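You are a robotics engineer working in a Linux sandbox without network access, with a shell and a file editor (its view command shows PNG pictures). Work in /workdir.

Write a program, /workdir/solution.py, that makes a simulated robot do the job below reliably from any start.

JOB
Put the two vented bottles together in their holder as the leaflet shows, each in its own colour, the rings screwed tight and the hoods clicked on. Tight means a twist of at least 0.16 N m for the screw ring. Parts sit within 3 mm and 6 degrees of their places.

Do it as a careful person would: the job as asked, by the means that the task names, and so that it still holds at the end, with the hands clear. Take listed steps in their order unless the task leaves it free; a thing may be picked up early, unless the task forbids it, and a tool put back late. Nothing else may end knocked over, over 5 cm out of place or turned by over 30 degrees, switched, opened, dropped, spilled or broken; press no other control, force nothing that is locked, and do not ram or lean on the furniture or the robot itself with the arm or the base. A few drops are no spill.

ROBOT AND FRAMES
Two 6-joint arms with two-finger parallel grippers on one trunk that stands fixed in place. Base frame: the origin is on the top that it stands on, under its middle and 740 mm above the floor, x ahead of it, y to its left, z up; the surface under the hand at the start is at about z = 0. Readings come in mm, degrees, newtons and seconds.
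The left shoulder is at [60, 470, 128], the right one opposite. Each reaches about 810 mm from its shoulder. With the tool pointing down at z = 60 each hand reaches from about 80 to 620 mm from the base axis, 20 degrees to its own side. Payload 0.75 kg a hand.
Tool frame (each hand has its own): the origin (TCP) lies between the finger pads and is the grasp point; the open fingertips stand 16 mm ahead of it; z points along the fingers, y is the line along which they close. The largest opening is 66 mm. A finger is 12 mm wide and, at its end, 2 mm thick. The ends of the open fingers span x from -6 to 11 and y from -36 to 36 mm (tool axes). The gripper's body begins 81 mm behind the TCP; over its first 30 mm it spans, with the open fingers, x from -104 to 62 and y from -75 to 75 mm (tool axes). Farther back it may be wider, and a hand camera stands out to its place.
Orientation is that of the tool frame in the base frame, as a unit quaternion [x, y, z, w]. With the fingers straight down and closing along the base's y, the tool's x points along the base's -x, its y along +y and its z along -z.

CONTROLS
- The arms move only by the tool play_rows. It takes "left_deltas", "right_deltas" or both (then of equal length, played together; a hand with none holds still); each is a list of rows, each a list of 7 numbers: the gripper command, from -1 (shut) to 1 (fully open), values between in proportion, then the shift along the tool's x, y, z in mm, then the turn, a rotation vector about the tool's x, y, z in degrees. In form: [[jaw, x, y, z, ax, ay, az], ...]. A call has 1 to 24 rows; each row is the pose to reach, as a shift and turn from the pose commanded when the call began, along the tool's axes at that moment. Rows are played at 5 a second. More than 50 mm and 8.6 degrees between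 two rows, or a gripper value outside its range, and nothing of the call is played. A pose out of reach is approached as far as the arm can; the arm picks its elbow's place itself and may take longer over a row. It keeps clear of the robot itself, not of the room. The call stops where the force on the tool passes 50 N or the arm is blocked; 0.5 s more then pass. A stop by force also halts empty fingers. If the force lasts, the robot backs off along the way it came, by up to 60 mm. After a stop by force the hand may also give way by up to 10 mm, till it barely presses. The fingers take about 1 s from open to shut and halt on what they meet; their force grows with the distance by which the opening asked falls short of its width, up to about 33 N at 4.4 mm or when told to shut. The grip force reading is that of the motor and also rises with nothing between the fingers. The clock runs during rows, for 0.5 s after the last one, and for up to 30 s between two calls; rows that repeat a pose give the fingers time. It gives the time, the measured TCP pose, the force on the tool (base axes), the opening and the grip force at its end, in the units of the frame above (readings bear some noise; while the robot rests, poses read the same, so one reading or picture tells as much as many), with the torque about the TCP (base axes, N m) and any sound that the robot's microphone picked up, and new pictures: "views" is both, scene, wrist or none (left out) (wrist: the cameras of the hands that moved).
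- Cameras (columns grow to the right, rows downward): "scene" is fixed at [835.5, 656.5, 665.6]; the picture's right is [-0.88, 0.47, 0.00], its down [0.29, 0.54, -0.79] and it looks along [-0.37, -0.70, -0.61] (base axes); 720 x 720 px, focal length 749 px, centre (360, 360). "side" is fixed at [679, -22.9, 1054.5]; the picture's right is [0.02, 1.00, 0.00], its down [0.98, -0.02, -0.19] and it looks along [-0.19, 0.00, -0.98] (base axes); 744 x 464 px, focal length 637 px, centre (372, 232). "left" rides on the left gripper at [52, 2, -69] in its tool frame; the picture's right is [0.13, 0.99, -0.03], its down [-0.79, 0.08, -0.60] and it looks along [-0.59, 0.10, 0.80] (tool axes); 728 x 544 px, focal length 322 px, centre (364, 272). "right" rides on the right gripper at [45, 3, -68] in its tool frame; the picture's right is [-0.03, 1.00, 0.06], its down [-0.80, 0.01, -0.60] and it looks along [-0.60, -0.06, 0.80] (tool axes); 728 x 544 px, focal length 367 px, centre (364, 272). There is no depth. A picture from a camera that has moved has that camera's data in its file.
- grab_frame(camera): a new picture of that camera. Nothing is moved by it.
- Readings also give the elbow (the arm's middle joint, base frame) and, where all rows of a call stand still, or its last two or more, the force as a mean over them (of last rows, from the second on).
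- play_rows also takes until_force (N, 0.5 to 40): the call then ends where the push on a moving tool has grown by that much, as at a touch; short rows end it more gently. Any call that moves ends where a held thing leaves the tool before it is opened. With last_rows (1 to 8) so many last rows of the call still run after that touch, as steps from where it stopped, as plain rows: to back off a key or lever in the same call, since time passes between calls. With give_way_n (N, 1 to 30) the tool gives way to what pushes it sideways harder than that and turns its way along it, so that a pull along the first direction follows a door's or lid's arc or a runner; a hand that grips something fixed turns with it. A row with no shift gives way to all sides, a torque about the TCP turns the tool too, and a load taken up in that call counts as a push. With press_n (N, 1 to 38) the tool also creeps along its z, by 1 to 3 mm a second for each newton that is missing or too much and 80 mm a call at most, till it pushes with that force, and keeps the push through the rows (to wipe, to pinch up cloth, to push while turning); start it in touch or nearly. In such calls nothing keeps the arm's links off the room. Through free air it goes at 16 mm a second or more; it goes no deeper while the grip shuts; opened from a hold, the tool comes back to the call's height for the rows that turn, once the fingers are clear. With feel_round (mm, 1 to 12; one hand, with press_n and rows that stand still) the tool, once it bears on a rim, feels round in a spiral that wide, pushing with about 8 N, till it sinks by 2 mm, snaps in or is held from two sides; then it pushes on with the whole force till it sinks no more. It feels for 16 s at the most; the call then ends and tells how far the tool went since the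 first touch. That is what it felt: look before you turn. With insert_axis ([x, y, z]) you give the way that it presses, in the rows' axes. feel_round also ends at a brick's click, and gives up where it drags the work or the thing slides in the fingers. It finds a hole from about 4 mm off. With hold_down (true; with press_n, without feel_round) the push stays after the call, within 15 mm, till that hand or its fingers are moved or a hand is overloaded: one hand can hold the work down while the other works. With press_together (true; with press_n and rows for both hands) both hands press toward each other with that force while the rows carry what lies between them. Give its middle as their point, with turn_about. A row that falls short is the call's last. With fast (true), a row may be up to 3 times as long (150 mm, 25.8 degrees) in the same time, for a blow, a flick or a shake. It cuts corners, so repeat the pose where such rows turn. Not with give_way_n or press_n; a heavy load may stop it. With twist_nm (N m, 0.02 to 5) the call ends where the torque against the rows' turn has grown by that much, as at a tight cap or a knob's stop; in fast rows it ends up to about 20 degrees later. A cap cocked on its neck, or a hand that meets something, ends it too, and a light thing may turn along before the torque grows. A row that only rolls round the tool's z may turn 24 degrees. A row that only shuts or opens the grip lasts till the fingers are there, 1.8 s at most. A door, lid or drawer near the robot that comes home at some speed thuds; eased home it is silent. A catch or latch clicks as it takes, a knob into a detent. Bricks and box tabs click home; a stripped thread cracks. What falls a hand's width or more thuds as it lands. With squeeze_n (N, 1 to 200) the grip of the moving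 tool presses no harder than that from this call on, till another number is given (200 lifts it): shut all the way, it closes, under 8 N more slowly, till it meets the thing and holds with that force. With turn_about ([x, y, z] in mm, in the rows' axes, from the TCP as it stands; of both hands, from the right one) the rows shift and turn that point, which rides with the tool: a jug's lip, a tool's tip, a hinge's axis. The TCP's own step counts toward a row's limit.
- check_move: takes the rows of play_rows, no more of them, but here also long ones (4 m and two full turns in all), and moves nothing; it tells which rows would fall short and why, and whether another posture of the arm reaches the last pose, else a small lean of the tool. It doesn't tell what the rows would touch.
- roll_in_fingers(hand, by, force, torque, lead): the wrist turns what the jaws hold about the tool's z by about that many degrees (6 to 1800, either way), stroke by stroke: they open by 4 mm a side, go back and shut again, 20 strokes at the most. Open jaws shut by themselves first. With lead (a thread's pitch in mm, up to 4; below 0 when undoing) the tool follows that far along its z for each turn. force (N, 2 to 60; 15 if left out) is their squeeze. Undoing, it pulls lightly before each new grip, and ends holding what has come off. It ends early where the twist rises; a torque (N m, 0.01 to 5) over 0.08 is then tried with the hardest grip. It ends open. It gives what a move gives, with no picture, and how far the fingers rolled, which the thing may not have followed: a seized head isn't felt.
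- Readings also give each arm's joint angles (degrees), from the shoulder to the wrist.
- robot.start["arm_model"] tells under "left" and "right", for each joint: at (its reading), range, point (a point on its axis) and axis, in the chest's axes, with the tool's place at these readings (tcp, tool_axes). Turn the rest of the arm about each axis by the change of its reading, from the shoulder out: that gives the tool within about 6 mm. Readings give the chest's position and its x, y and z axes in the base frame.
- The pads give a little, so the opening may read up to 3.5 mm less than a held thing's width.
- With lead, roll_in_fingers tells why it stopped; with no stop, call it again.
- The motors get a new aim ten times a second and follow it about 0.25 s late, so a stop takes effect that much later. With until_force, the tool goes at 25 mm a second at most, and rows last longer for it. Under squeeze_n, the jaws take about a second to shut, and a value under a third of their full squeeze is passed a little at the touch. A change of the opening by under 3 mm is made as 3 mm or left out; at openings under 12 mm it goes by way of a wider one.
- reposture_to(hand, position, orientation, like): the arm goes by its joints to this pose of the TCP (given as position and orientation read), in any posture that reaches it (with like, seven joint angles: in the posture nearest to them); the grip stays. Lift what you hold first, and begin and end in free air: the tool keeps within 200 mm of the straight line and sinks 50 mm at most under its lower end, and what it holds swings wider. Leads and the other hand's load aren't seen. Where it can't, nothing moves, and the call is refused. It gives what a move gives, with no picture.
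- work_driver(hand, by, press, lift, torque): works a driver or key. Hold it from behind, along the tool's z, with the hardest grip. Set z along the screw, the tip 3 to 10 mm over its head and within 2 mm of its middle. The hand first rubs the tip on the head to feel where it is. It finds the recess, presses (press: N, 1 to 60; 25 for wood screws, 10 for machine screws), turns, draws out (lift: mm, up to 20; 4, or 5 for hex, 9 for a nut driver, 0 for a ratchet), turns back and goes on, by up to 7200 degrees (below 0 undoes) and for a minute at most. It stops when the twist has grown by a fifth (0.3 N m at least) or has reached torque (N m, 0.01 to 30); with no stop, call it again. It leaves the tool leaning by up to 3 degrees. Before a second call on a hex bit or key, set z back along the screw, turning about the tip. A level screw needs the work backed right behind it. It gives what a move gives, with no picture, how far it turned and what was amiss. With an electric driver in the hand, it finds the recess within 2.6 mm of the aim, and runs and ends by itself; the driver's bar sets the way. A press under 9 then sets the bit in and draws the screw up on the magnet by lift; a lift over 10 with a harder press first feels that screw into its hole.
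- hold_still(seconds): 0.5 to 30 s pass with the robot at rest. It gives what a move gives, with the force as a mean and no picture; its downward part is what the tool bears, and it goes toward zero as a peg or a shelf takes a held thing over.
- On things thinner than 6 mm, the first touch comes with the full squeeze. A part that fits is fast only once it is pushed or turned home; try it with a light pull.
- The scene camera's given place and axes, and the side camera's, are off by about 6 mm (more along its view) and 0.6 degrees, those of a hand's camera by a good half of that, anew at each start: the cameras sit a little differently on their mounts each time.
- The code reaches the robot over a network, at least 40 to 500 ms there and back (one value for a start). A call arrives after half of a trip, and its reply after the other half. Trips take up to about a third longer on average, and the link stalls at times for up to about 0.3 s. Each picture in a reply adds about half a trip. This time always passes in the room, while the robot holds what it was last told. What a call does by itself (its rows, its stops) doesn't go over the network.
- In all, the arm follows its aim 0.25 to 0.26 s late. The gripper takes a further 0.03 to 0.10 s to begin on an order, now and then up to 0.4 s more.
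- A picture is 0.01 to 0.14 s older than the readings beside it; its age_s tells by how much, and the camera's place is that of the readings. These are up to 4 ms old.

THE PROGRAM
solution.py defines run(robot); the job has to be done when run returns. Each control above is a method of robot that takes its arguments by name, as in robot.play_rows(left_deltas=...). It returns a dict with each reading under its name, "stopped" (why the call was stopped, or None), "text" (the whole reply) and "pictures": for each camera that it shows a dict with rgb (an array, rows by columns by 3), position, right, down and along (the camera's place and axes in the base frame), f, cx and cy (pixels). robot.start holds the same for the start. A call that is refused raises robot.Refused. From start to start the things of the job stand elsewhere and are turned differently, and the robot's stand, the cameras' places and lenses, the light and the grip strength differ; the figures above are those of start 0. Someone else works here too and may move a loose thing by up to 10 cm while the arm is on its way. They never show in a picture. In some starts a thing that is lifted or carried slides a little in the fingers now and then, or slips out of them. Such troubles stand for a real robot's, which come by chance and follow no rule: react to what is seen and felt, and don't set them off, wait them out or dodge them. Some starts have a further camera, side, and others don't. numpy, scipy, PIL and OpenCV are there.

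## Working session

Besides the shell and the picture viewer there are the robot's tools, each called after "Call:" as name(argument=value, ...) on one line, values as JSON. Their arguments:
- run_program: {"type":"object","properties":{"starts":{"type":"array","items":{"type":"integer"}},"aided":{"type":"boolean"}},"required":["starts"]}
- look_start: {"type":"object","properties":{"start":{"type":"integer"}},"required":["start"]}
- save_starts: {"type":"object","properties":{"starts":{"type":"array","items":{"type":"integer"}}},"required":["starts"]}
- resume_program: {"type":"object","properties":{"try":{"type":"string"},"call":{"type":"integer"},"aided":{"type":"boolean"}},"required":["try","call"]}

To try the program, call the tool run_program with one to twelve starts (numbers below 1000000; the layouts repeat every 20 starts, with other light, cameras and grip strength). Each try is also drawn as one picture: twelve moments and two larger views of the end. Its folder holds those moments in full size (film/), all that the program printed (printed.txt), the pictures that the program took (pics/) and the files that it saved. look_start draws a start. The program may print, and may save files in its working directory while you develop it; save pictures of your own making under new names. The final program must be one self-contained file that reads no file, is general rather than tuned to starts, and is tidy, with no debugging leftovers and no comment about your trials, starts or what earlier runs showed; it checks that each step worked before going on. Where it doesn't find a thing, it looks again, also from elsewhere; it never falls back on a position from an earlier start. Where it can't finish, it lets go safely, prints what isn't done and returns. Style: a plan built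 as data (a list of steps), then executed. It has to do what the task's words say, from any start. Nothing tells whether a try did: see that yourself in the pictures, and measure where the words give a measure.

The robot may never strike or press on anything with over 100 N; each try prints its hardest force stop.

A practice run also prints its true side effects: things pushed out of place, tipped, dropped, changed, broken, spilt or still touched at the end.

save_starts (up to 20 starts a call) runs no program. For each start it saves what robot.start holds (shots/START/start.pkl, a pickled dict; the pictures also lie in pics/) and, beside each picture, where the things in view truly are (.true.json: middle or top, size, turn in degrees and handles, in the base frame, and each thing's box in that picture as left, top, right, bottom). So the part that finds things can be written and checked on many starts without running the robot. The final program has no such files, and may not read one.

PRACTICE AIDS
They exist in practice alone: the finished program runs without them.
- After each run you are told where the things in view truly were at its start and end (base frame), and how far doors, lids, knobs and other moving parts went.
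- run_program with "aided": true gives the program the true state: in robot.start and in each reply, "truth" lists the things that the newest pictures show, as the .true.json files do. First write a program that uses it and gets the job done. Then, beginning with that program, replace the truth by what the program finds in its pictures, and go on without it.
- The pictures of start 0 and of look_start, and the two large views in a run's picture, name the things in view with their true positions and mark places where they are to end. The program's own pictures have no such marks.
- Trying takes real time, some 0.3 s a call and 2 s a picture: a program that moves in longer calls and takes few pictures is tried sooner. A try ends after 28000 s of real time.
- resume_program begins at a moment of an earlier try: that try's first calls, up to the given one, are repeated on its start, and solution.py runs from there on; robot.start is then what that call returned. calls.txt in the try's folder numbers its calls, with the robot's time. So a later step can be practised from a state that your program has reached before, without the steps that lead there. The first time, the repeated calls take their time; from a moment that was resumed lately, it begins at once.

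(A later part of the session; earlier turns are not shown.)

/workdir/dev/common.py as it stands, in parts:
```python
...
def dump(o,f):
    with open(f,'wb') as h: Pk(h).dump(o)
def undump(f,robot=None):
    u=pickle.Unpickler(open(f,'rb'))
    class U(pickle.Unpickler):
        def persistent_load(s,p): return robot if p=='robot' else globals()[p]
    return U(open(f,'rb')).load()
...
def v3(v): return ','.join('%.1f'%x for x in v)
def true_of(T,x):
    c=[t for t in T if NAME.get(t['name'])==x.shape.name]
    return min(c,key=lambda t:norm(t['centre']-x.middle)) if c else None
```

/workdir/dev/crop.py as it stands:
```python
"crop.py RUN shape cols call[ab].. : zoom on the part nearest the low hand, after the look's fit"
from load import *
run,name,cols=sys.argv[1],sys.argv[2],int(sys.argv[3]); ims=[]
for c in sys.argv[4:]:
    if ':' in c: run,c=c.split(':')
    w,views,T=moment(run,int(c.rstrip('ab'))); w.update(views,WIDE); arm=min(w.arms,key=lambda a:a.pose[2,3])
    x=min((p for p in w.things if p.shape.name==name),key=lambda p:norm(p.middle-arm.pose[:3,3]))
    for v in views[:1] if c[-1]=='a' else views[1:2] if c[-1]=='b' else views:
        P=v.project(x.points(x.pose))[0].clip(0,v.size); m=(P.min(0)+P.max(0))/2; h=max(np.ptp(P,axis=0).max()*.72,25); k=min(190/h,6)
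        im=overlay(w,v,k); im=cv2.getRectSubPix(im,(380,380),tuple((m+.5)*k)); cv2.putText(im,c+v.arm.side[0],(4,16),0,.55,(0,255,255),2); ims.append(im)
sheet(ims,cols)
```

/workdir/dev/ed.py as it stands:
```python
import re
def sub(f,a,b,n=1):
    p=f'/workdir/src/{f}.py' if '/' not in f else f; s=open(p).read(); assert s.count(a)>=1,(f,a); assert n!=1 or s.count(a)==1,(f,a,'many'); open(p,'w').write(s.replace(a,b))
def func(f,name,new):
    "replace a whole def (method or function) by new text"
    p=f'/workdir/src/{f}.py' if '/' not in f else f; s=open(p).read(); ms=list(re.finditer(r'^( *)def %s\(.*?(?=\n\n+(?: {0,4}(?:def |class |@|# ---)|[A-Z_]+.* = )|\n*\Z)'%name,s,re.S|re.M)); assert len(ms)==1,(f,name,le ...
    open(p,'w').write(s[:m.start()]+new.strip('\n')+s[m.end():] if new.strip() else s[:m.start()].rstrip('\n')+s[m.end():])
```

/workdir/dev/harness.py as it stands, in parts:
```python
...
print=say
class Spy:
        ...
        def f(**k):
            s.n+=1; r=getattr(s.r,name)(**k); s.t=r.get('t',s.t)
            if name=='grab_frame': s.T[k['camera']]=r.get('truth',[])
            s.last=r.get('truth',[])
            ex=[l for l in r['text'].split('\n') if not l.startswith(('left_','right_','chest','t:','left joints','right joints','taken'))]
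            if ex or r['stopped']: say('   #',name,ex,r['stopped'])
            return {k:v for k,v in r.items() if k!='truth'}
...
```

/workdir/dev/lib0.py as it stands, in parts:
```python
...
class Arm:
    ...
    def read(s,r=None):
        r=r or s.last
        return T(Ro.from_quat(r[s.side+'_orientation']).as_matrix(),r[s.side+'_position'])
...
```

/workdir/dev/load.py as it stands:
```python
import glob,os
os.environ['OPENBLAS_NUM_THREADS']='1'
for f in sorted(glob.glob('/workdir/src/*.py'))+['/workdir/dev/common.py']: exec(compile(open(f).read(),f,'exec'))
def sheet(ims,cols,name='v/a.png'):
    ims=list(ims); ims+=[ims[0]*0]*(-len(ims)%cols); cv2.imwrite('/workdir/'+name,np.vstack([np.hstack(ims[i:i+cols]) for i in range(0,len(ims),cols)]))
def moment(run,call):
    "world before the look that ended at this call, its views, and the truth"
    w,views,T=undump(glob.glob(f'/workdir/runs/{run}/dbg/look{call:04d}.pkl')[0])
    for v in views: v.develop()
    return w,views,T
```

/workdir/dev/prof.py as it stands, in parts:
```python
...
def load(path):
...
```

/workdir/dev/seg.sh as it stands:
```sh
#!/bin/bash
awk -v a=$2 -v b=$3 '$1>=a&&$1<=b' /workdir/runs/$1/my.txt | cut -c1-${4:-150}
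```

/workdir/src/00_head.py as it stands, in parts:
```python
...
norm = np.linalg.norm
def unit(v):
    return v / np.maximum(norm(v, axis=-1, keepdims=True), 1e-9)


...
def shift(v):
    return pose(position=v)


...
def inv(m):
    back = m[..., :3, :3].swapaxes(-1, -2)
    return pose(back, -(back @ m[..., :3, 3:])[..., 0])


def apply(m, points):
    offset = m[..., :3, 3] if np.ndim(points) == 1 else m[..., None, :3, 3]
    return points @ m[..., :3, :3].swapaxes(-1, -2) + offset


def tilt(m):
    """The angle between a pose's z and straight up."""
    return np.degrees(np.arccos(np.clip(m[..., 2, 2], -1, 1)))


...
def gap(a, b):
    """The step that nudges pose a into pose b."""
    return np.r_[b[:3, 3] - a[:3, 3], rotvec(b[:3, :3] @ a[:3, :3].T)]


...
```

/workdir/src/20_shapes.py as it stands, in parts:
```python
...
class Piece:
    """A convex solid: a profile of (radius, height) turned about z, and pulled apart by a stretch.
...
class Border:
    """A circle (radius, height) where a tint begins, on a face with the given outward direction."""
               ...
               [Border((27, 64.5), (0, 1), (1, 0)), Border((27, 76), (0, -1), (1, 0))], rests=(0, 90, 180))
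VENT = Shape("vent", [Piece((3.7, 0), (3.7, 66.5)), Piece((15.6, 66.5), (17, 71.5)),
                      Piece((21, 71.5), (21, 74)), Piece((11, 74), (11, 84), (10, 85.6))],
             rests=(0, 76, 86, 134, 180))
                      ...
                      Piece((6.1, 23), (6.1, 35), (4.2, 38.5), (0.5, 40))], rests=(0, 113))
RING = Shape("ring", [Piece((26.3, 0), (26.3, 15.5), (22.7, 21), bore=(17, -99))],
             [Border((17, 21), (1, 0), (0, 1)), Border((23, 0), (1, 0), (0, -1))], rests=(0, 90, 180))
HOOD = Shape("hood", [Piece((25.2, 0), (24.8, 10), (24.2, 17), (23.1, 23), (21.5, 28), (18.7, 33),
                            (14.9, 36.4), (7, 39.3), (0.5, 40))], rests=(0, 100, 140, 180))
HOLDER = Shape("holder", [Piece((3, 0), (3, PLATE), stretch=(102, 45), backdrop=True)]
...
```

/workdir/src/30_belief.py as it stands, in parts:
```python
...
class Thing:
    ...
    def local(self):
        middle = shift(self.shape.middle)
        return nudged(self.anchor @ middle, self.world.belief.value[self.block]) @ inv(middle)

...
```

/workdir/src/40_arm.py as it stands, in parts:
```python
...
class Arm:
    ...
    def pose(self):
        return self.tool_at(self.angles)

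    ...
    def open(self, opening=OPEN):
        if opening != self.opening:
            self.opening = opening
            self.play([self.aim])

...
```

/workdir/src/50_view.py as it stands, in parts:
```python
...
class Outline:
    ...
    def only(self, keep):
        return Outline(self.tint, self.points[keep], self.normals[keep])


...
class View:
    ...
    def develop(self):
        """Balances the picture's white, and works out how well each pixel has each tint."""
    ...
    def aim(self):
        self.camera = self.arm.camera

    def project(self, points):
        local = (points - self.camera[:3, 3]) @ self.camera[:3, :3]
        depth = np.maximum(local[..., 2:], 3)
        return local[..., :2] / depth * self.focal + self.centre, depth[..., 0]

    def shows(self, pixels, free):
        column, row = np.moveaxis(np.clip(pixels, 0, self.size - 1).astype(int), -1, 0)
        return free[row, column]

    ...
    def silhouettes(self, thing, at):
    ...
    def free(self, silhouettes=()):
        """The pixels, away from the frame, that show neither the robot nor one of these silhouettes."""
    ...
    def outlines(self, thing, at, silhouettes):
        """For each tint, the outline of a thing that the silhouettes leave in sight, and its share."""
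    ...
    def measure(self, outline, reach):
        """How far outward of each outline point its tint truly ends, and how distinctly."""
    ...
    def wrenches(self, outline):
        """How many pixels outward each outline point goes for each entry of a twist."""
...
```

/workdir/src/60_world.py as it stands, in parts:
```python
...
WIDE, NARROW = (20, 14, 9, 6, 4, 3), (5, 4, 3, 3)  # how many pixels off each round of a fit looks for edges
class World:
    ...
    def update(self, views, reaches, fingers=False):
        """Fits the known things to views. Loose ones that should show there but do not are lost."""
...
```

```bash
cd /workdir && dev/seg.sh 017_start7 173 216 130; python3 dev/crop.py 017_start7 vent 4 185 187 200 $(ls runs/017_start7/dbg | grep 'look01[34].*pkl' | sed 's/look0//;s/.pkl//' | head -4)
```

```text
173 == fit the left vent t=326 wall=574
177   look l tra 0.5/0.95 [-8.7,1.1,3.5 t0/0] hoo 1.0/0.84 [-8.9,1.2,2.8 t1/0]
180   look l hoo 1.0/0.94 [-8.9,1.2,2.8 t1/0] tra 0.8/0.80 [-8.8,1.1,3.5 t0/0] tea 1.0/0.97 [-7.6,1.3,3.3 t0/0]
183   look l hoo 1.0/0.91 [-8.9,1.2,2.8 t1/0] tra 0.7/0.81 [-8.7,1.1,3.5 t0/0] rin 1.0/0.97 [-8.0,1.1,2.2 t0/0]
183     trial blue vent 0.86 [377.0 331.0   4.0] t75 3
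187   look l ven 1.0/0.98 [-8.2,0.8,1.8 t76/77] tra 0.4/0.59 [-8.7,1.1,3.5 t0/0] hoo 0.3/1.00 [-8.8,1.2,2.8 t1/0]
189   look l ven 1.0/0.97 [-7.6,0.9,2.3 t76/77] tra 0.4/0.80 [-8.7,1.1,3.6 t0/0]
191   settle 0 0.1,-0.4,-0.3 -> 0.1,-0.4,-0.3,0.1,-0.2
192   shut l 37.6 lean 21 [-46 -64 101  18  64 -98]
192 Trouble: the fingers missed the blue vent
195 == fit the left vent t=381 wall=633
198   look l ven 1.0/0.97 [-8.0,0.8,2.1 t76/77] tra 0.4/0.70 [-8.7,1.1,3.6 t0/0] hoo 0.3/0.99 [-8.8,1.3,2.9 t1/0]
200   look l ven 1.0/0.98 [-7.4,0.7,2.3 t76/77] tra 0.4/0.78 [-8.7,1.1,3.6 t0/0]
202   settle 0 0.6,-0.2,0.4 -> 0.6,-0.2,0.4,-0.2,0.3
203   shut l 37.6 lean 21 [-46 -64 101  18  64 -98]
203 Trouble: the fingers missed the blue vent
205 == fit the left vent t=395 wall=648
208   look l ven 1.0/0.96 [-7.6,1.7,2.2 t76/77] tra 0.4/0.76 [-8.6,1.1,3.6 t0/0] hoo 0.3/0.99 [-8.8,1.3,3.0 t1/0]
210   look l ven 1.0/0.98 [-7.2,1.6,2.2 t76/77] tra 0.4/0.79 [-8.6,1.1,3.6 t0/0]
214   settle 2 0.2,-1.2,0.6 -> 0.1,-0.7,0.3,-0.6,0.3
215   shut l 29.8 lean 20 [-46 -64 101  17  64 -98]
215 Trouble: the fingers missed the blue ventTraceback (most recent call last):
  File "/workdir/dev/crop.py", line 6, in <module>
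    w,views,T=moment(run,int(c.rstrip('ab'))); w.update(views,WIDE); arm=min(w.arms,key=lambda a:a.pose[2,3])
              ~~~~~~^^^^^^^^^^^^^^^^^^^^^^^^^
  File "/workdir/dev/load.py", line 8, in moment
    w,views,T=undump(glob.glob(f'/workdir/runs/{run}/dbg/look{call:04d}.pkl')[0])
                     ~~~~~~~~~~~~~~~~~~~~~~~~~~~~~~~~~~~~~~~~~~~~~~~~~~~~~~~~^^^
IndexError: list index out of range
```

View /workdir/v/a.png

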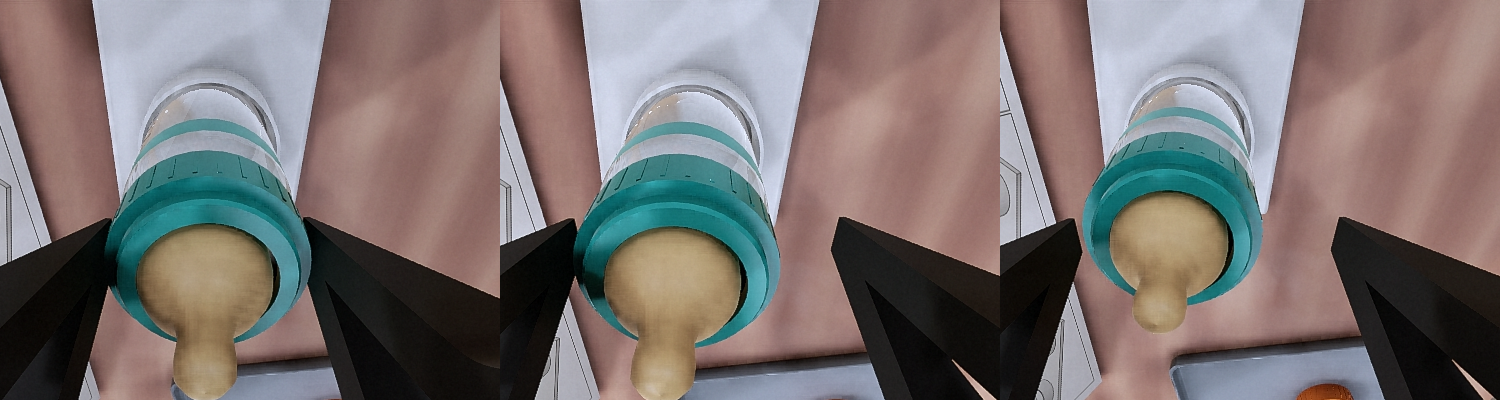

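```bash
cd /workdir && python3 - <<'E'
import re
p='/workdir/dev/load.py'; s=open(p).read()
s=s.replace("""undump(glob.glob(f'/workdir/runs/{run}/dbg/look{call:04d}.pkl')[0])""","""undump(min(glob.glob(f'/workdir/runs/{run}/dbg/look*.pkl'),key=lambda f:abs(int(f[-8:-4])-call)))""")
open(p,'w').write(s)
E
python3 dev/crop.py 017_start7 vent 4 187 189 132 139
```

```text
(no output)
```

View /workdir/v/a.png

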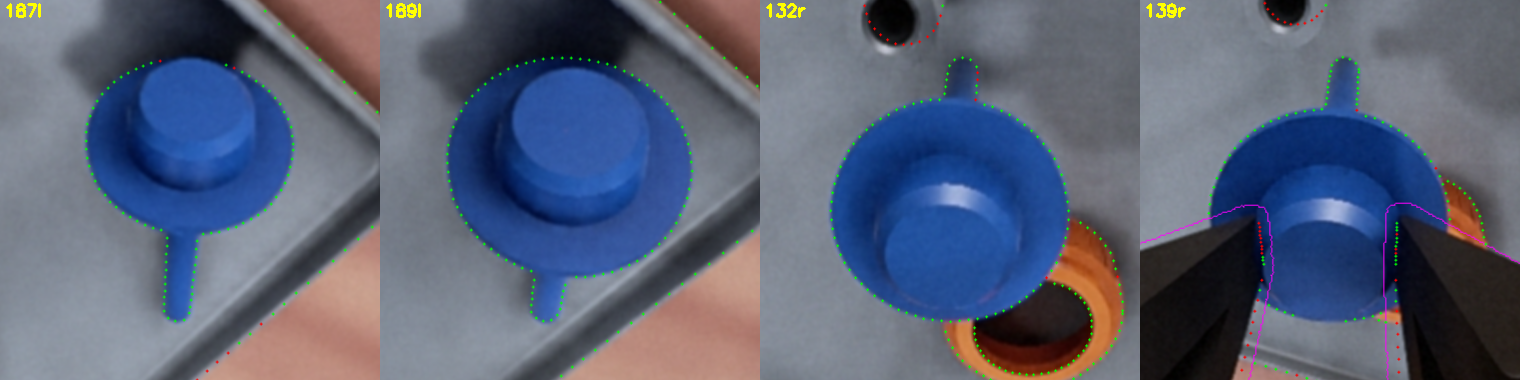

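```bash
cd /workdir && cat > dev/hand.py <<'E'
"hand.py RUN.. : per hold, believed (after look) minus true centre, relative to the holder's/tray's error, in tool axes; believed/true tilt"
from load import *
for run in sys.argv[1:]:
    last=None; print('\n',run,end='')
    fs=sorted(glob.glob(f'/workdir/runs/{run}/dbg/look*.pkl')); off=np.zeros(3); k=0
    for f in fs:
        n=int(f[-8:-4])
        if n<60 or os.path.getsize(f)>5e6: continue
        w,views,T=undump(f); arm=next((a for a in w.arms if a.held),None)
        if not arm: last=None; continue
        x=arm.held; t=true_of(T,x)
        if not t: continue
        if str(x)!=last:
            k+=1
            if k>11: break
            print('\n',n,x.shape.name[:3],end=' '); last=str(x); L0=x.local
        for v in views: v.develop()
        w.update(views,WIDE); rigid=arm.pose@L0; g=gap(L0@shift(x.shape.middle),x.local@shift(x.shape.middle))
        print('| dz%.0f t%.0f/%.0f/%d est %.0f,%.0f r%.0f s%.1f'%(apply(rigid,x.shape.middle*x.scale)[2]-t['centre'][2],tilt(rigid),tilt(x.pose),t['tilt'],g[0],g[2],g[4],x.evidence.support),end=' ')
E
python3 dev/hand.py 017_start15 017_start19 017_start4 017_start2| cut -c1-170
```

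```text
 017_start15
 78 bot | dz4 t0/1/1 est -1,2 r1 s0.9 | dz5 t1/0/1 est -0,2 r-0 s1.0 | dz5 t0/0/1 est -0,2 r-0 s1.0 | dz5 t1/1/0 est -0,2 r-0 s0.9 
 114 bot | dz3 t1/1/1 est -1,3 r0 s1.0 | dz5 t1/1/1 est -1,3 r0 s1.0 | dz5 t0/0/0 est -1,3 r0 s1.0 | dz5 t1/2/1 est -1,3 r0 s1.0 
 145 ven | dz1 t0/1/1 est -1,1 r-1 s0.9 | dz2 t1/0/0 est -1,1 r-1 s0.8 | dz3 t1/2/0 est -2,2 r-3 s0.6 | dz2 t2/2/0 est -3,3 r-4 s0.4 
 201 ven | dz4 t76/77/76 est 0,1 r1 s0.8 | dz4 t2/0/2 est 2,6 r2 s0.8 | dz4 t2/3/2 est 5,2 r5 s0.4 | dz4 t4/3/11 est 6,2 r1 s0.3 
 279 ven | dz5 t11/12/1 est 0,3 r0 s0.8 | dz5 t1/3/12 est -1,4 r-2 s0.4 | dz4 t2/2/12 est -0,5 r-1 s0.6 | dz4 t3/2/7 est -2,4 r-4 s0.6 
 316 tea | dz2 t0/3/0 est -1,3 r3 s0.7 | dz2 t3/0/3 est -1,3 r3 s0.4 | dz1 t3/0/3 est -1,3 r3 s0.4 | dz1 t2/1/2 est 0,1 r1 s0.8 
 345 tea | dz2 t0/4/0 est -1,3 r4 s0.6 | dz2 t3/2/3 est -1,2 r5 s0.5 | dz2 t5/0/5 est -0,2 r5 s0.5 | dz2 t3/1/0 est -0,1 r4 s0.8 
 376 rin | dz2 t1/2/0 est -0,1 r-1 s0.9 | dz2 t2/1/3 est -1,1 r-1 s0.9 | dz2 t2/1/3 est -1,1 r-1 s0.8 | dz2 t2/2/1 est -1,1 r0 s0.9 
 467 rin | dz1 t0/1/0 est -1,2 r-0 s0.9 | dz2 t1/1/1 est -1,2 r-1 s0.8 | dz2 t1/1/2 est -1,2 r-0 s0.8 | dz3 t2/3/3 est -1,2 r1 s0.9 
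 580 hoo | dz1 t0/1/0 est 0,2 r-1 s0.7 | dz3 t2/2/2 est -1,2 r-3 s0.6 | dz3 t3/0/4 est -1,1 r-3 s0.7 | dz2 t3/1/2 est -1,2 r-3 s0.7 
 017_start19
 76 bot | dz2 t0/1/0 est -0,2 r1 s1.0 | dz3 t1/0/1 est -1,2 r1 s1.0 | dz3 t0/1/0 est -1,2 r1 s1.0 | dz3 t1/2/1 est -1,2 r1 s1.0 
 109 bot | dz2 t0/0/0 est -1,2 r1 s1.0 | dz3 t0/1/0 est -1,2 r1 s0.9 | dz3 t1/0/1 est -0,2 r1 s0.9 | dz4 t1/2/1 est -0,2 r1 s1.0 
 140 ven | dz1 t0/0/0 est -1,1 r-0 s1.0 | dz2 t1/0/1 est -1,1 r-0 s0.9 | dz3 t2/2/2 est -2,2 r-3 s1.0 | dz2 t3/2/2 est -2,2 r-3 s1.0 
 196 ven | dz5 t73/78/77 est 1,-0 r5 s0.8 | dz4 t7/1/4 est 3,4 r5 s0.8 | dz4 t7/2/5 est 3,3 r5 s0.5 | dz3 t7/2/0 est 3,2 r5 s0.3 
 236 tea | dz2 t0/3/0 est -1,3 r3 s0.7 | dz3 t3/2/3 est -1,4 r4 s0.4 | dz3 t4/1/3 est -1,3 r4 s0.5 | dz2 t2/1/2 est 0,1 r2 s0.9 
 268 tea | dz2 t0/3/0 est -1,3 r3 s0.5 | dz3 t4/1/4 est -1,2 r3 s0.5 | dz2 t3/1/3 est -1,2 r2 s0.6 | dz3 t1/0/2 est -0,1 r1 s0.8 
 302 rin | dz2 t1/2/0 est -0,0 r-1 s0.9 | dz2 t0/1/1 est -0,1 r-1 s0.8 | dz2 t0/1/1 est -0,1 r-1 s0.8 | dz2 t2/3/1 est -0,1 r-1 s0.8 
 396 rin | dz1 t1/1/0 est 0,1 r-2 s0.9 | dz2 t1/4/2 est -0,2 r-5 s0.7 | dz2 t4/0/1 est -0,2 r-4 s0.7 | dz2 t5/3/2 est -0,1 r-2 s0.8 
 487 hoo | dz2 t1/1/0 est -1,1 r0 s0.8 | dz2 t0/4/0 est -3,2 r-3 s0.8 | dz2 t3/0/3 est -3,2 r-3 s0.6 | dz1 t6/0/8 est -2,2 r-5 s0.7 
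 525 hoo | dz-1 t1/2/0 est -1,-2 r1 s0.8 | dz-1 t1/5/2 est -0,-2 r-4 s0.7 | dz-2 t4/0/4 est -0,-2 r-4 s0.6 | dz-2 t5/2/7 est 2,-2 r-3 s0.7 
 575 hoo | dz-2 t9/8/18 est -0,-1 r-1 s0.5 | dz-1 t1/10/21 est -1,-1 r-11 s0.7 | dz-1 t11/5/12 est 1,-2 r-16 s0.7 | dz-4 t16/2/1 est 1,-5 r-13 s0.7 
 017_start4
 73 bot | dz4 t1/1/1 est -1,0 r-0 s1.0 | dz3 t1/1/1 est -0,0 r0 s0.9 | dz4 t0/0/0 est -0,0 r0 s0.8 | dz3 t2/3/3 est 0,0 r2 s0.8 
 105 bot | dz3 t0/1/0 est -1,1 r-0 s1.0 | dz4 t0/0/1 est -1,1 r0 s1.0 | dz4 t0/0/0 est -1,1 r0 s1.0 | dz3 t2/4/4 est -0,1 r2 s1.0 
 137 ven | dz3 t0/0/0 est -1,1 r0 s0.9 | dz3 t1/2/1 est -1,1 r-0 s0.8 | dz3 t1/3/1 est -3,2 r-3 s0.7 | dz2 t2/3/1 est -4,2 r-5 s0.6 
 165 ven | dz3 t0/1/1 est -2,2 r-1 s1.0 | dz4 t1/1/1 est -1,2 r-0 s0.8 | dz4 t1/2/1 est -3,3 r-2 s0.6 | dz4 t2/3/1 est -4,4 r-4 s0.6 
 197 tea | dz2 t0/4/0 est -2,3 r4 s0.7 | dz3 t4/1/4 est -1,3 r3 s0.6 | dz3 t3/1/3 est -2,3 r4 s0.6 | dz3 t1/2/0 est -1,1 r3 s0.9 
 229 tea | dz3 t0/4/0 est -1,3 r3 s0.6 | dz3 t4/1/4 est -1,2 r3 s0.6 | dz3 t3/1/3 est -0,2 r2 s0.7 | dz2 t1/1/1 est 0,1 r2 s0.8 
 263 rin | dz1 t1/2/0 est -1,1 r-1 s0.9 | dz2 t2/1/2 est -1,2 r-1 s0.7 | dz2 t1/0/1 est -1,2 r-1 s0.7 | dz2 t2/2/1 est -1,1 r-0 s0.8 
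 348 rin | dz2 t1/1/0 est -0,1 r-0 s0.8 | dz2 t1/1/1 est -1,1 r-1 s0.8 | dz2 t1/1/1 est -1,1 r-0 s0.7 | dz2 t0/3/3 est -1,1 r-4 s0.8 
 429 hoo | dz2 t1/3/0 est -1,2 r-4 s0.7 | dz1 t5/2/4 est -1,2 r-3 s0.7 | dz2 t4/1/2 est -1,2 r-2 s0.4 | dz2 t4/0/3 est -1,1 r-4 s0.4 
 464 hoo | dz1 t2/3/0 est -2,2 r-5 s0.7 | dz2 t5/4/4 est -3,3 r-1 s0.6 | dz2 t2/2/1 est -2,1 r-0 s0.7 | dz2 t3/2/2 est -3,1 r-1 s0.6 | dz1 t2/2/2 est -2,1 r-0 s0.7 | dz1 
 017_start2
 79 bot | dz5 t0/1/0 est -0,1 r0 s1.0 | dz5 t1/1/1 est -0,1 r0 s0.9 | dz5 t1/1/0 est -0,1 r1 s1.0 | dz6 t1/4/3 est 0,1 r2 s0.9 
 112 bot | dz3 t1/1/0 est -1,1 r0 s1.0 | dz4 t0/1/0 est -1,1 r0 s1.0 | dz3 t0/0/1 est -0,1 r1 s1.0 | dz4 t1/1/0 est -0,1 r0 s1.0 
 140 ven | dz3 t0/1/1 est -2,1 r-1 s0.9 | dz3 t1/1/0 est -2,2 r-0 s0.8 | dz3 t1/1/0 est -3,2 r-2 s0.6 | dz3 t2/1/2 est -3,2 r-3 s0.5 
 173 ven | dz2 t72/69/74 est 2,-2 r-3 s0.7 | dz10 t2/1/3 est 1,-1 r-4 s0.5 | dz10 t3/1/4 est 1,-1 r-4 s0.2 | dz8 t2/3/1 est 1,-1 r-4 s0.0 | dz6 t2/1/1 est 1,-2 r-3 s0.3 |
 231 tea | dz3 t0/3/0 est -1,2 r2 s0.4 | dz3 t3/1/3 est -1,2 r2 s0.4 | dz4 t2/0/3 est -1,2 r2 s0.5 | dz3 t1/1/0 est -1,1 r2 s0.9 
 267 tea | dz2 t0/3/0 est -1,3 r3 s0.5 | dz3 t3/1/3 est -2,3 r4 s0.3 | dz3 t3/2/3 est -2,4 r5 s0.3 | dz3 t2/3/4 est 0,1 r-1 s0.8 
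 298 rin | dz2 t1/1/0 est -1,1 r-0 s0.9 | dz2 t1/1/1 est -1,1 r-0 s0.8 | dz1 t2/1/2 est -1,1 r0 s0.8 | dz2 t2/1/1 est -1,1 r-1 s0.8 
 387 rin | dz2 t0/1/0 est -1,1 r-0 s0.9 | dz2 t1/1/1 est -1,1 r-0 s0.8 | dz2 t1/1/1 est -1,1 r0 s0.9 | dz1 t1/1/1 est -1,0 r-0 s0.9 
 474 hoo | dz2 t1/4/0 est 0,1 r-5 s0.8 | dz4 t4/0/3 est -0,2 r-3 s0.5 | dz3 t3/0/2 est -1,2 r-3 s0.5 | dz3 t4/1/2 est -2,2 r-3 s0.5 
 511 hoo | dz3 t0/5/0 est 0,0 r-5 s0.7 | dz4 t5/4/5 est -2,2 r-0 s0.7 | dz5 t1/2/1 est -1,1 r2 s0.8 | dz5 t1/1/0 est -2,2 r2 s0.9 
 553 hoo | dz4 t1/3/0 est 1,-1 r3 s0.8 | dz3 t4/3/3 est 2,-2 r1 s0.7 | dz3 t2/1/0 est 1,-1 r0 s0.9 | dz3 t1/2/2 est 0,-0 r-0 s0.9 
```

```bash
cd /workdir && dev/seg.sh 017_start2 166 200 120 | grep -v look; python3 dev/crop.py 017_start2 vent 4 173 178 182 017_start15:201 017_start15:206
```

```text
170   settle 1 1.0,0.4,0.5 -> -0.4,-0.4,0.0,0.3,-0.2
171   shut l 21.8 lean 21 [-16 -57  93 -20  63  -2]
180   settle 2 -0.1,-0.7,0.2 -> -0.0,0.3,-0.9,-0.3,0.1
184   settle 1 1.5,-0.6,0.5 -> 0.6,0.5,-0.2,-0.4,0.1
189   MISFIT blue vent -1.4,-2.2,5.2 t2.8 0.9/0.04
189 Trouble: the blue vent does not go in
193 == fit the left vent t=342 wall=624
```

View /workdir/v/a.png

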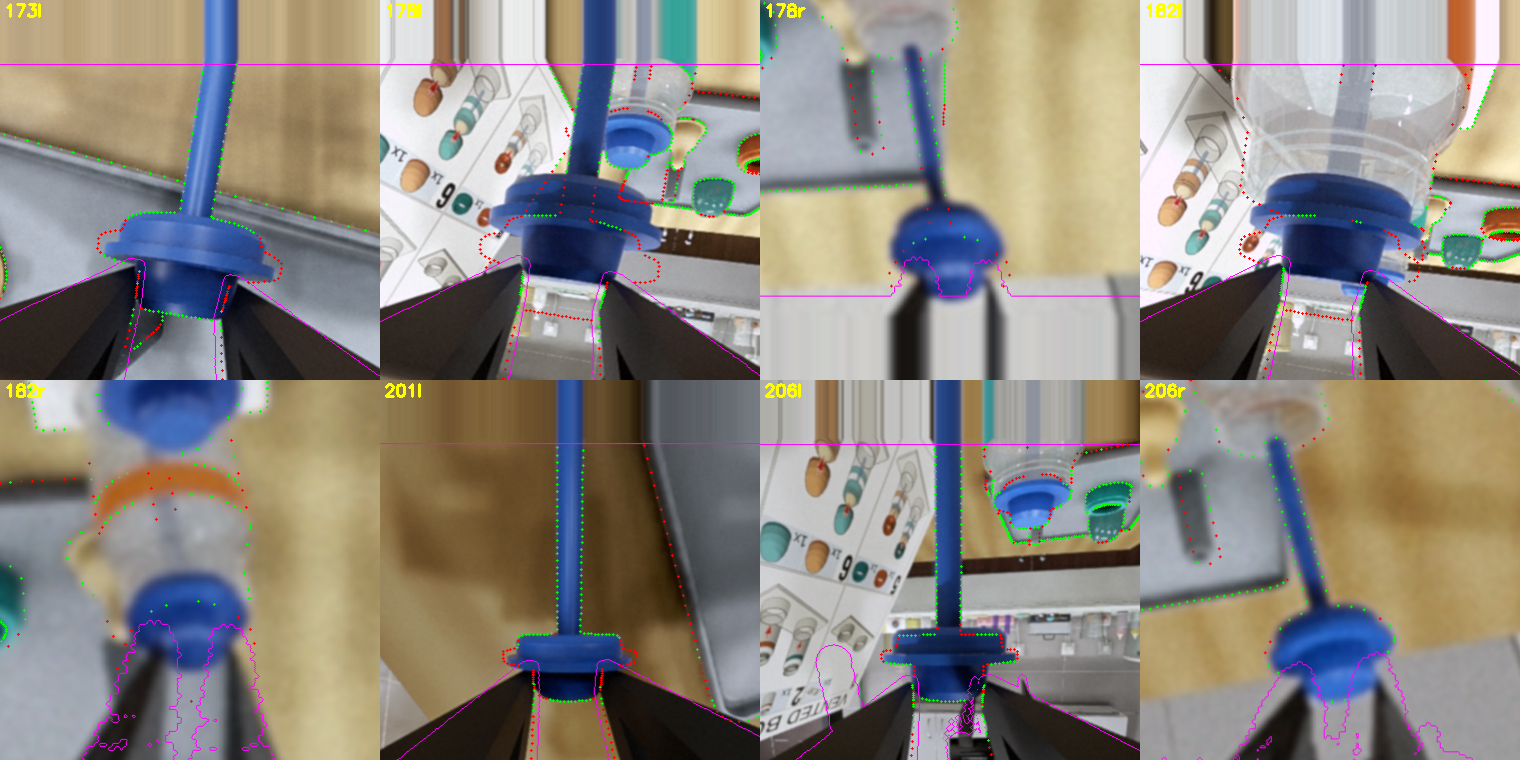

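```bash
cd /workdir; cat > dev/resid.py <<'E'
"resid.py: outline residuals (mm, outward) by shape, piece, height"
from load import *
import collections
R=collections.defaultdict(list)
for run in ('017_start2','017_start4','017_start19','017_start15','017_start7','017_start3'):
    for f in sorted(glob.glob(f'/workdir/runs/{run}/dbg/look*.pkl')):
        n=int(f[-8:-4])
        if n>500 or os.path.getsize(f)>5e6: continue
        w,views,T=undump(f)
        if len(views)>1 or not w.parts[0].parent: continue
        v=views[0]; v.develop(); w.update(views,WIDE); v.aim()
        S=[s for t in w.in_sight for s in v.silhouettes(t,t.pose)]; free=v.free()
        for x in w.parts:
            if x in w.in_sight and x.evidence.support>.5:
                o=v.outlines(x,x.pose,S).get(x.tint,(None,))[0]
                if o is None: continue
                o=o.only(v.shows(v.project(o.points)[0],free))
                if len(o.points)<8: continue
                m,q=v.measure(o,6); d=v.project(o.points)[1]; L=apply(inv(x.pose),o.points)/x.scale
                g=v.wrenches(o)[:,:3]@x.pose[:3,:3]; g=unit(g); nr=(g[:,:2]*unit(L[:,:2])).sum(1)
                R[x.shape.name]+=list(np.c_[norm(L[:,:2],axis=1),L[:,2],m*d/v.focal,d,nr,g[:,2],m*0+(x.parent in w.arms)][q>.5])
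    t=[t for t in T if t['name']=='twin bottle holder']; print(run,'%.3f'%w.scale,t and t[0]['size'])
pickle.dump(dict(R),open('/workdir/v/resid.pkl','wb'))
for k,A in R.items():
    A=np.array(A); print(k)
    key=(A[:,:2]/(1.5,3 if k!='vent' else 4)).round()
    for u in np.unique(key,axis=0):
        B=A[(key==u).all(1)]
        if len(B)>len(A)/70:
            f=lambda s:'%5.2f'%np.median(B[s,2]) if s.sum()>15 else '    -'
            print('  r%4.1f z%4.1f n%5d'%(*B[:,:2].mean(0),len(B)),'radial far/near/held',f((B[:,4]>.85)&(B[:,3]>170)),f((B[:,4]>.85)&(B[:,3]<170)&(B[:,6]==0)),f((B[:,4]>.85)&(B[:,6]==1)),' up',f(B[:,5]>.45),' down',f(B[:,5]<-.45),' in',f(B[:,4]<-.5))
E
time python3 dev/resid.py
```

```text
017_start2 0.929 [196.0, 90.0, 30.0]
017_start4 1.017 [215.0, 98.0, 33.0]
017_start19 1.007 [212.0, 97.0, 32.0]
017_start15 0.922 [195.0, 89.0, 30.0]
017_start7 0.939 [199.0, 91.0, 30.0]
017_start3 0.928 [196.0, 89.0, 30.0]
bottle
  r27.0 z64.5 n 1175 radial far/near/held -0.01 -0.03 -0.05  up     -  down -0.02  in     -
  r27.0 z64.5 n  472 radial far/near/held     - -0.02 -0.01  up     -  down -0.08  in     -
  r27.0 z76.0 n 1505 radial far/near/held     -     -     -  up  0.04  down     -  in  0.01
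teat
  r 4.2 z38.4 n  460 radial far/near/held  0.03 -0.05  0.03  up -0.12  down     -  in     -
  r 6.1 z29.9 n  114 radial far/near/held -0.03 -0.13 -0.52  up     -  down     -  in     -
  r 6.1 z33.0 n  161 radial far/near/held  0.16  0.11 -0.37  up     -  down     -  in     -
  r 6.0 z35.2 n  474 radial far/near/held  0.06  0.07 -0.34  up  0.11  down     -  in     -
  r13.8 z15.7 n  319 radial far/near/held -0.19 -0.10     -  up -0.14  down     -  in     -
  r16.5 z11.2 n  220 radial far/near/held -0.12 -0.12     -  up -0.13  down     -  in     -
  r21.0 z 0.0 n 2999 radial far/near/held -0.18 -0.08 -0.21  up     -  down  0.16  in     -
  r21.0 z 2.5 n 1414 radial far/near/held -0.15 -0.10     -  up -0.16  down     -  in     -
ring
  r17.0 z21.0 n 5885 radial far/near/held     -     -     -  up -0.12  down -0.28  in -0.26
  r22.7 z21.0 n 1700 radial far/near/held     -     -     -  up -0.33  down     -  in     -
  r26.2 z-0.0 n 1114 radial far/near/held -0.07 -0.10 -0.05  up     -  down -0.12  in     -
  r26.2 z15.5 n  804 radial far/near/held  0.10  0.03     -  up  0.07  down     -  in     -
  r26.3 z 0.0 n 2266 radial far/near/held -0.12 -0.12 -0.06  up     -  down -0.14  in     -
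  r26.3 z15.4 n 1723 radial far/near/held  0.07  0.01  0.00  up  0.05  down     -  in     -
hood
  r14.9 z36.4 n  327 radial far/near/held     -     -     -  up  1.12  down     -  in     -
  r18.6 z33.0 n  717 radial far/near/held  0.19  0.11     -  up  0.49  down     -  in     -
  r21.5 z28.0 n  445 radial far/near/held  0.14 -0.26     -  up -0.11  down     -  in     -
  r23.0 z23.3 n  386 radial far/near/held  0.31  0.17     -  up     -  down     -  in     -
  r24.6 z12.0 n  116 radial far/near/held  0.23  0.24     -  up     -  down     -  in     -
  r24.4 z15.0 n  148 radial far/near/held  0.33  0.01     -  up     -  down     -  in     -
  r24.1 z17.4 n  344 radial far/near/held  0.22 -0.07     -  up     -  down     -  in     -
  r23.5 z20.8 n  120 radial far/near/held  0.27  0.05     -  up     -  down     -  in     -
  r25.2 z 0.0 n 2918 radial far/near/held  0.27  0.12 -0.01  up     -  down  0.17  in     -
  r25.1 z 3.0 n  142 radial far/near/held -0.30 -0.61     -  up     -  down     -  in     -
  r24.9 z 6.3 n  145 radial far/near/held -0.06 -0.30     -  up     -  down     -  in     -
  r24.8 z 9.4 n  202 radial far/near/held  0.12 -0.16     -  up     -  down     -  in     -
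vent
  r 3.7 z 0.2 n  268 radial far/near/held  0.04 -0.14  0.09  up     -  down -0.62  in     -
  r 3.7 z 4.1 n  109 radial far/near/held -0.04  0.15  0.05  up     -  down     -  in     -
  r 3.7 z 8.0 n  125 radial far/near/held -0.02  0.19  0.21  up     -  down     -  in     -
  r 3.7 z11.9 n  125 radial far/near/held  0.03  0.25     -  up     -  down     -  in     -
  r 3.7 z15.9 n  134 radial far/near/held -0.02  0.22  0.11  up     -  down     -  in     -
  r 3.7 z20.0 n  118 radial far/near/held  0.03  0.27  0.09  up     -  down     -  in     -
  r 3.7 z24.0 n  114 radial far/near/held -0.02  0.29     -  up     -  down     -  in     -
  r 3.7 z28.1 n  117 radial far/near/held -0.02  0.28  0.07  up     -  down     -  in     -
  r 3.7 z32.1 n  118 radial far/near/held -0.02  0.27     -  up     -  down     -  in     -
  r 3.7 z36.0 n  123 radial far/near/held  0.01  0.27     -  up     -  down     -  in     -
  r 3.7 z40.0 n  110 radial far/near/held -0.03  0.24     -  up     -  down     -  in     -
  r 3.7 z43.9 n  109 radial far/near/held  0.09  0.23     -  up     -  down     -  in     -
  r 3.7 z47.9 n  106 radial far/near/held  0.11  0.25     -  up     -  down     -  in     -
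  r10.1 z85.3 n  468 radial far/near/held     -  0.41     -  up -0.12  down     -  in     -
  r15.6 z66.5 n  356 radial far/near/held     -     -     -  up     -  down  0.32  in     -
  r21.0 z72.8 n 3699 radial far/near/held -0.12 -0.02 -0.04  up  0.01  down -0.09  in     -
  r21.0 z74.0 n  408 radial far/near/held  0.08  0.03 -0.11  up  0.06  down     -  in     -
real	0m39.995s
user	0m36.332s
sys	0m1.238s
```

```bash
cd /workdir && cp -r src old/src_ctx5 && python3 - <<'E'
import sys; sys.path.insert(0,'dev')
from ed import *
sub('20_shapes','''[Piece((3.7, 0), (3.7, 66.5)), Piece((15.6, 66.5), (17, 71.5)),
                      Piece((21, 71.5), (21, 74)), Piece((11, 74), (11, 84), (10, 85.6))]''','''[Piece((4, 0.4), (4, 65.8)), Piece((16.7, 65.8), (17.7, 71.5)),
                      Piece((21, 71.5), (21, 74)), Piece((12, 74), (12, 84), (10.3, 85.8))]''')
sub('20_shapes','''(25.2, 0), (24.8, 10), (24.2, 17), (23.1, 23), (21.5, 28), (18.7, 33),
                            (14.9, 36.4), (7, 39.3), (0.5, 40))''','''(25.4, 0), (24.9, 10), (24.3, 17), (23.2, 23), (21.6, 28), (19, 33.3),
                            (15.3, 37.1), (7, 39.6), (0.5, 40))''')
sub('20_shapes','(26.3, 0), (26.3, 15.5), (22.7, 21)','(26.2, 0), (26.3, 15.5), (22.4, 21)')
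sub('20_shapes','Border((17, 21)','Border((17.2, 21)')
E
python3 dev/resid.py | awk '/^hood/{p=1} p' | grep -v 'r 4.0 z[1-4]'; python3 dev/crop.py 017_start2 vent 4 173 017_start15:201 017_start19:196 017_start7:189
```

```text
hood
  r15.3 z37.1 n  442 radial far/near/held     -     -     -  up  0.34  down     -  in     -
  r19.0 z33.2 n  732 radial far/near/held -0.17 -0.18     -  up  0.02  down     -  in     -
  r21.6 z28.0 n  334 radial far/near/held  0.07 -0.35     -  up     -  down     -  in     -
  r20.8 z29.6 n   93 radial far/near/held -0.10 -0.38     -  up     -  down     -  in     -
  r23.1 z23.3 n  365 radial far/near/held  0.21  0.15     -  up     -  down     -  in     -
  r24.5 z15.0 n  143 radial far/near/held  0.12 -0.09     -  up     -  down     -  in     -
  r24.2 z17.4 n  344 radial far/near/held  0.11 -0.16     -  up     -  down     -  in     -
  r23.6 z20.9 n  126 radial far/near/held  0.35 -0.03     -  up     -  down     -  in     -
  r25.4 z 0.0 n 2938 radial far/near/held  0.12  0.04 -0.03  up     -  down  0.12  in     -
  r25.2 z 3.1 n  137 radial far/near/held -0.44 -0.58     -  up     -  down     -  in     -
  r25.1 z 6.2 n  139 radial far/near/held -0.07 -0.33     -  up     -  down     -  in     -
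  r24.9 z 9.4 n  202 radial far/near/held  0.02 -0.17     -  up     -  down     -  in     -
vent
  r 4.0 z 0.5 n  284 radial far/near/held -0.11 -0.34  0.01  up     -  down -0.60  in     -
  r 4.0 z 4.0 n  119 radial far/near/held -0.25 -0.10     -  up     -  down     -  in     -
  r 4.0 z 8.1 n  119 radial far/near/held -0.27 -0.03     -  up     -  down     -  in     -
  r10.3 z85.8 n  429 radial far/near/held     -     -     -  up -0.29  down     -  in     -
  r11.9 z83.8 n  101 radial far/near/held -0.66 -0.29     -  up -0.61  down     -  in     -
  r16.7 z65.8 n  423 radial far/near/held     -     -     -  up     -  down  0.04  in     -
  r21.0 z72.8 n 3585 radial far/near/held -0.12 -0.01 -0.04  up  0.03  down -0.16  in     -
  r21.0 z74.0 n  369 radial far/near/held  0.07  0.03 -0.23  up  0.04  down     -  in     -
```

View /workdir/v/a.png

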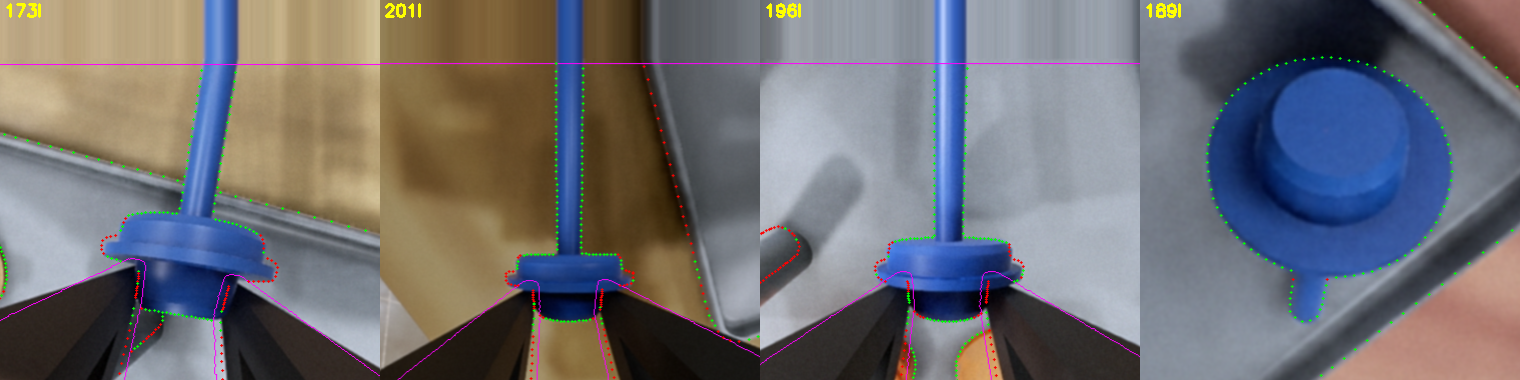

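```bash
cd /workdir && cat > /tmp/t.py <<'E'
import sys; sys.path.insert(0,'/workdir/dev')
from load import *
for run,cs in (('017_start2',(166,168,173)),('017_start15',(194,196,201)),('017_start19',(188,191,196))):
  for c in cs:
    w,views,T=moment(run,c); w.update(views,WIDE); a=w.left; x=min((p for p in w.parts if p.shape is VENT),key=lambda p:norm(p.middle-a.pose[:3,3])); t=true_of(T,x); tr=w.trays[0]; tt=true_of(T,tr)
    L=inv(a.pose)@x.pose
    print(run,c,t['size'],'err',v3(x.middle-t['centre']),'tray',tt and v3(tr.middle-tt['centre']),'t%.0f'%tilt(x.pose),t['tilt'],'knob in tool',v3(apply(L,Z*83*x.scale)),'axis',v3(L[:3,2]*57),'cam',v3((inv(a.pose)@a.camera)[:3,3]),v3(a.mount[:3,3]))
E
python3 /tmp/t.py;  python3 dev/crop.py 017_start2 vent 4 166 168 017_start15:194 196
```

```text
017_start2 166 [39.0, 39.0, 80.0] err 2.8,-1.8,2.5 tray 1.9,-1.8,3.2 t72 73 knob in tool 7.1,-1.9,75.2 axis -49.6,0.6,-28.1 cam 48.4,-5.8,-66.7 51.5,-4.7,-73.5
017_start2 168 [39.0, 39.0, 80.0] err 2.8,-2.0,2.4 tray 1.9,-1.9,3.1 t72 73 knob in tool 5.7,0.4,34.6 axis -49.5,0.2,-28.2 cam 48.5,-5.8,-66.7 51.5,-4.7,-73.5
017_start2 173 [39.0, 39.0, 80.0] err 3.3,-3.2,0.9 tray 1.9,-1.8,3.2 t70 74 knob in tool 4.4,0.0,9.6 axis -48.6,0.2,-29.7 cam 48.5,-5.9,-66.7 51.5,-4.7,-73.5
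017_start15 194 [39.0, 39.0, 79.0] err -4.4,1.6,2.7 tray -2.5,2.4,2.3 t76 77 knob in tool 4.6,0.6,37.0 axis -53.6,-0.1,-19.5 cam 49.7,-6.7,-65.1 53.6,-6.4,-70.5
017_start15 196 [39.0, 39.0, 79.0] err -4.4,1.6,2.7 tray -2.5,2.4,2.3 t76 77 knob in tool 4.6,0.6,37.0 axis -53.6,-0.1,-19.5 cam 49.7,-6.7,-65.1 53.6,-6.4,-70.5
017_start15 201 [39.0, 39.0, 79.0] err -4.7,1.9,-0.3 tray -2.5,2.4,2.3 t77 76 knob in tool 2.5,0.3,14.7 axis -53.9,0.3,-18.5 cam 49.7,-6.7,-65.1 53.6,-6.4,-70.5
017_start19 188 [42.0, 42.0, 86.0] err 5.9,-1.4,0.1 tray 5.9,-1.1,2.8 t74 76 knob in tool 4.2,-0.7,76.9 axis -53.7,0.3,-19.2 cam 50.8,-2.3,-65.4 53.5,-4.4,-70.5
017_start19 191 [42.0, 42.0, 86.0] err 5.6,-1.4,0.9 tray 6.0,-1.1,2.8 t73 76 knob in tool 3.7,-0.2,35.9 axis -53.6,0.1,-19.3 cam 50.8,-2.3,-65.4 53.5,-4.4,-70.5
017_start19 196 [42.0, 42.0, 86.0] err 6.5,-0.8,0.8 tray 5.0,-1.0,2.8 t79 77 knob in tool 1.0,0.2,16.0 axis -55.2,0.3,-14.3 cam 50.8,-2.3,-65.4 53.5,-4.4,-70.5
```

View /workdir/v/a.png

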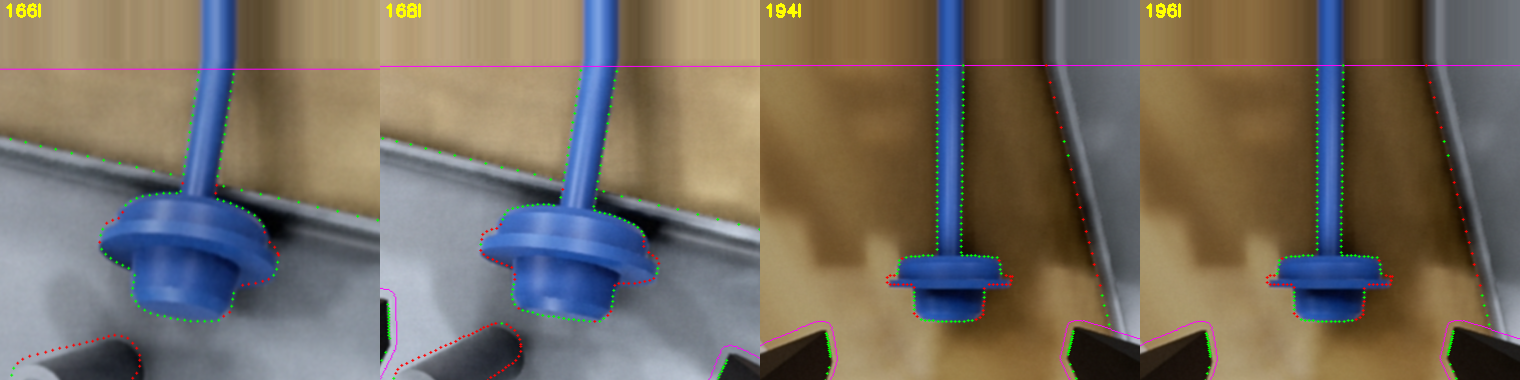

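```bash
cd /workdir && sed -n 1,8p runs/019_start3/my.txt | cut -c1-170; grep -A0 '^\(6[6-9]\|7[0-4]\|28[4-9]\|29[0-3]\) ' runs/019_start3/my.txt | cut -c1-170
```

```text
1   look r rin 0.9/0.72 [-5.3,0.6,-0.2 t1/0] bot 1.0/0.01 [-5.4,1.1,-1.1 t1/0] hol 0.3/1.00 [-5.8,1.6,1.4 t0/0]
4   look r bot 1.0/0.14 [2.1,2.1,-1.1 t1/0] rin 1.0/0.05 [2.2,0.6,-0.2 t1/0] hol 0.3/0.01 [-1.1,2.6,1.4 t0/0]
5   settle 1 0.1,0.8,-3.3 -> -0.2,0.2,1.9,0.4,1.6
6 0 drag [-8.0  0.0  0.0] down [-8.0  0.0  0.0] off [-1.2 -0.1 15.4] centred [-8.0  0.0  0.0] rolled [-8.0  0.0  0.0]
7   look r rin 1.0/0.14 [-1.6,-1.1,-0.1 t2/0] bot 1.0/0.44 [-4.3,-0.4,-1.0 t0/0] hol 0.6/0.32 [-4.9,0.3,1.4 t0/0]
10   settle 3 2.8,0.9,2.2 -> 0.6,-0.2,-1.2,-1.8,0.6
11   shut r 47.9 lean 2 [ 55 -44  50  -5  84 -16]
24 twist 10.5 13.3,21.0,26.7 sank 1.8
67   look r rin 1.0/0.76 [-6.0,-0.0,-0.4 t1/0] bot 1.0/0.98 [-5.8,-0.6,-1.0 t1/0] hol 0.4/1.00 [-6.0,-0.5,1.5 t0/0]
71   settle 4 0.9,1.9,-2.3 -> 1.4,3.3,5.1,-0.6,2.1
72 3 drag [-5.0 -6.0  1.0] down [ 0.0 -1.0 -2.0] off [-1.1 -2.0 16.4] centred [ 0.0 -1.0 -2.0] rolled [ 0.0 -1.0 -2.0]
73   look r bot 1.0/0.94 [-5.8,-0.5,-1.0 t1/0] rin 1.0/0.76 [-5.5,-1.2,-0.5 t2/0] hol 0.6/1.00 [-5.6,-0.4,1.5 t0/0]
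--
286   look r rin 0.9/0.63 [-5.0,0.8,-0.7 t1/0] bot 1.0/0.96 [-5.7,0.3,-0.4 t1/0] hol 0.4/0.99 [-5.2,-0.1,1.5 t0/0]
290   settle 4 3.7,5.7,-10.4 -> -0.3,-1.0,-0.5,-2.6,1.7
291 14 drag [-5.0 -6.0  0.0] down [-4.0 -6.0  0.0] off [-1.2 -7.1  8.5] centred [-4.0 -6.0  0.0] rolled [-4.0 -6.0  0.0]
292   look r bot 1.0/0.97 [-5.9,0.3,-0.3 t1/0] rin 1.0/0.75 [-5.4,-0.2,-0.6 t2/0] hol 0.7/0.99 [-5.3,-0.0,1.5 t0/0]
```

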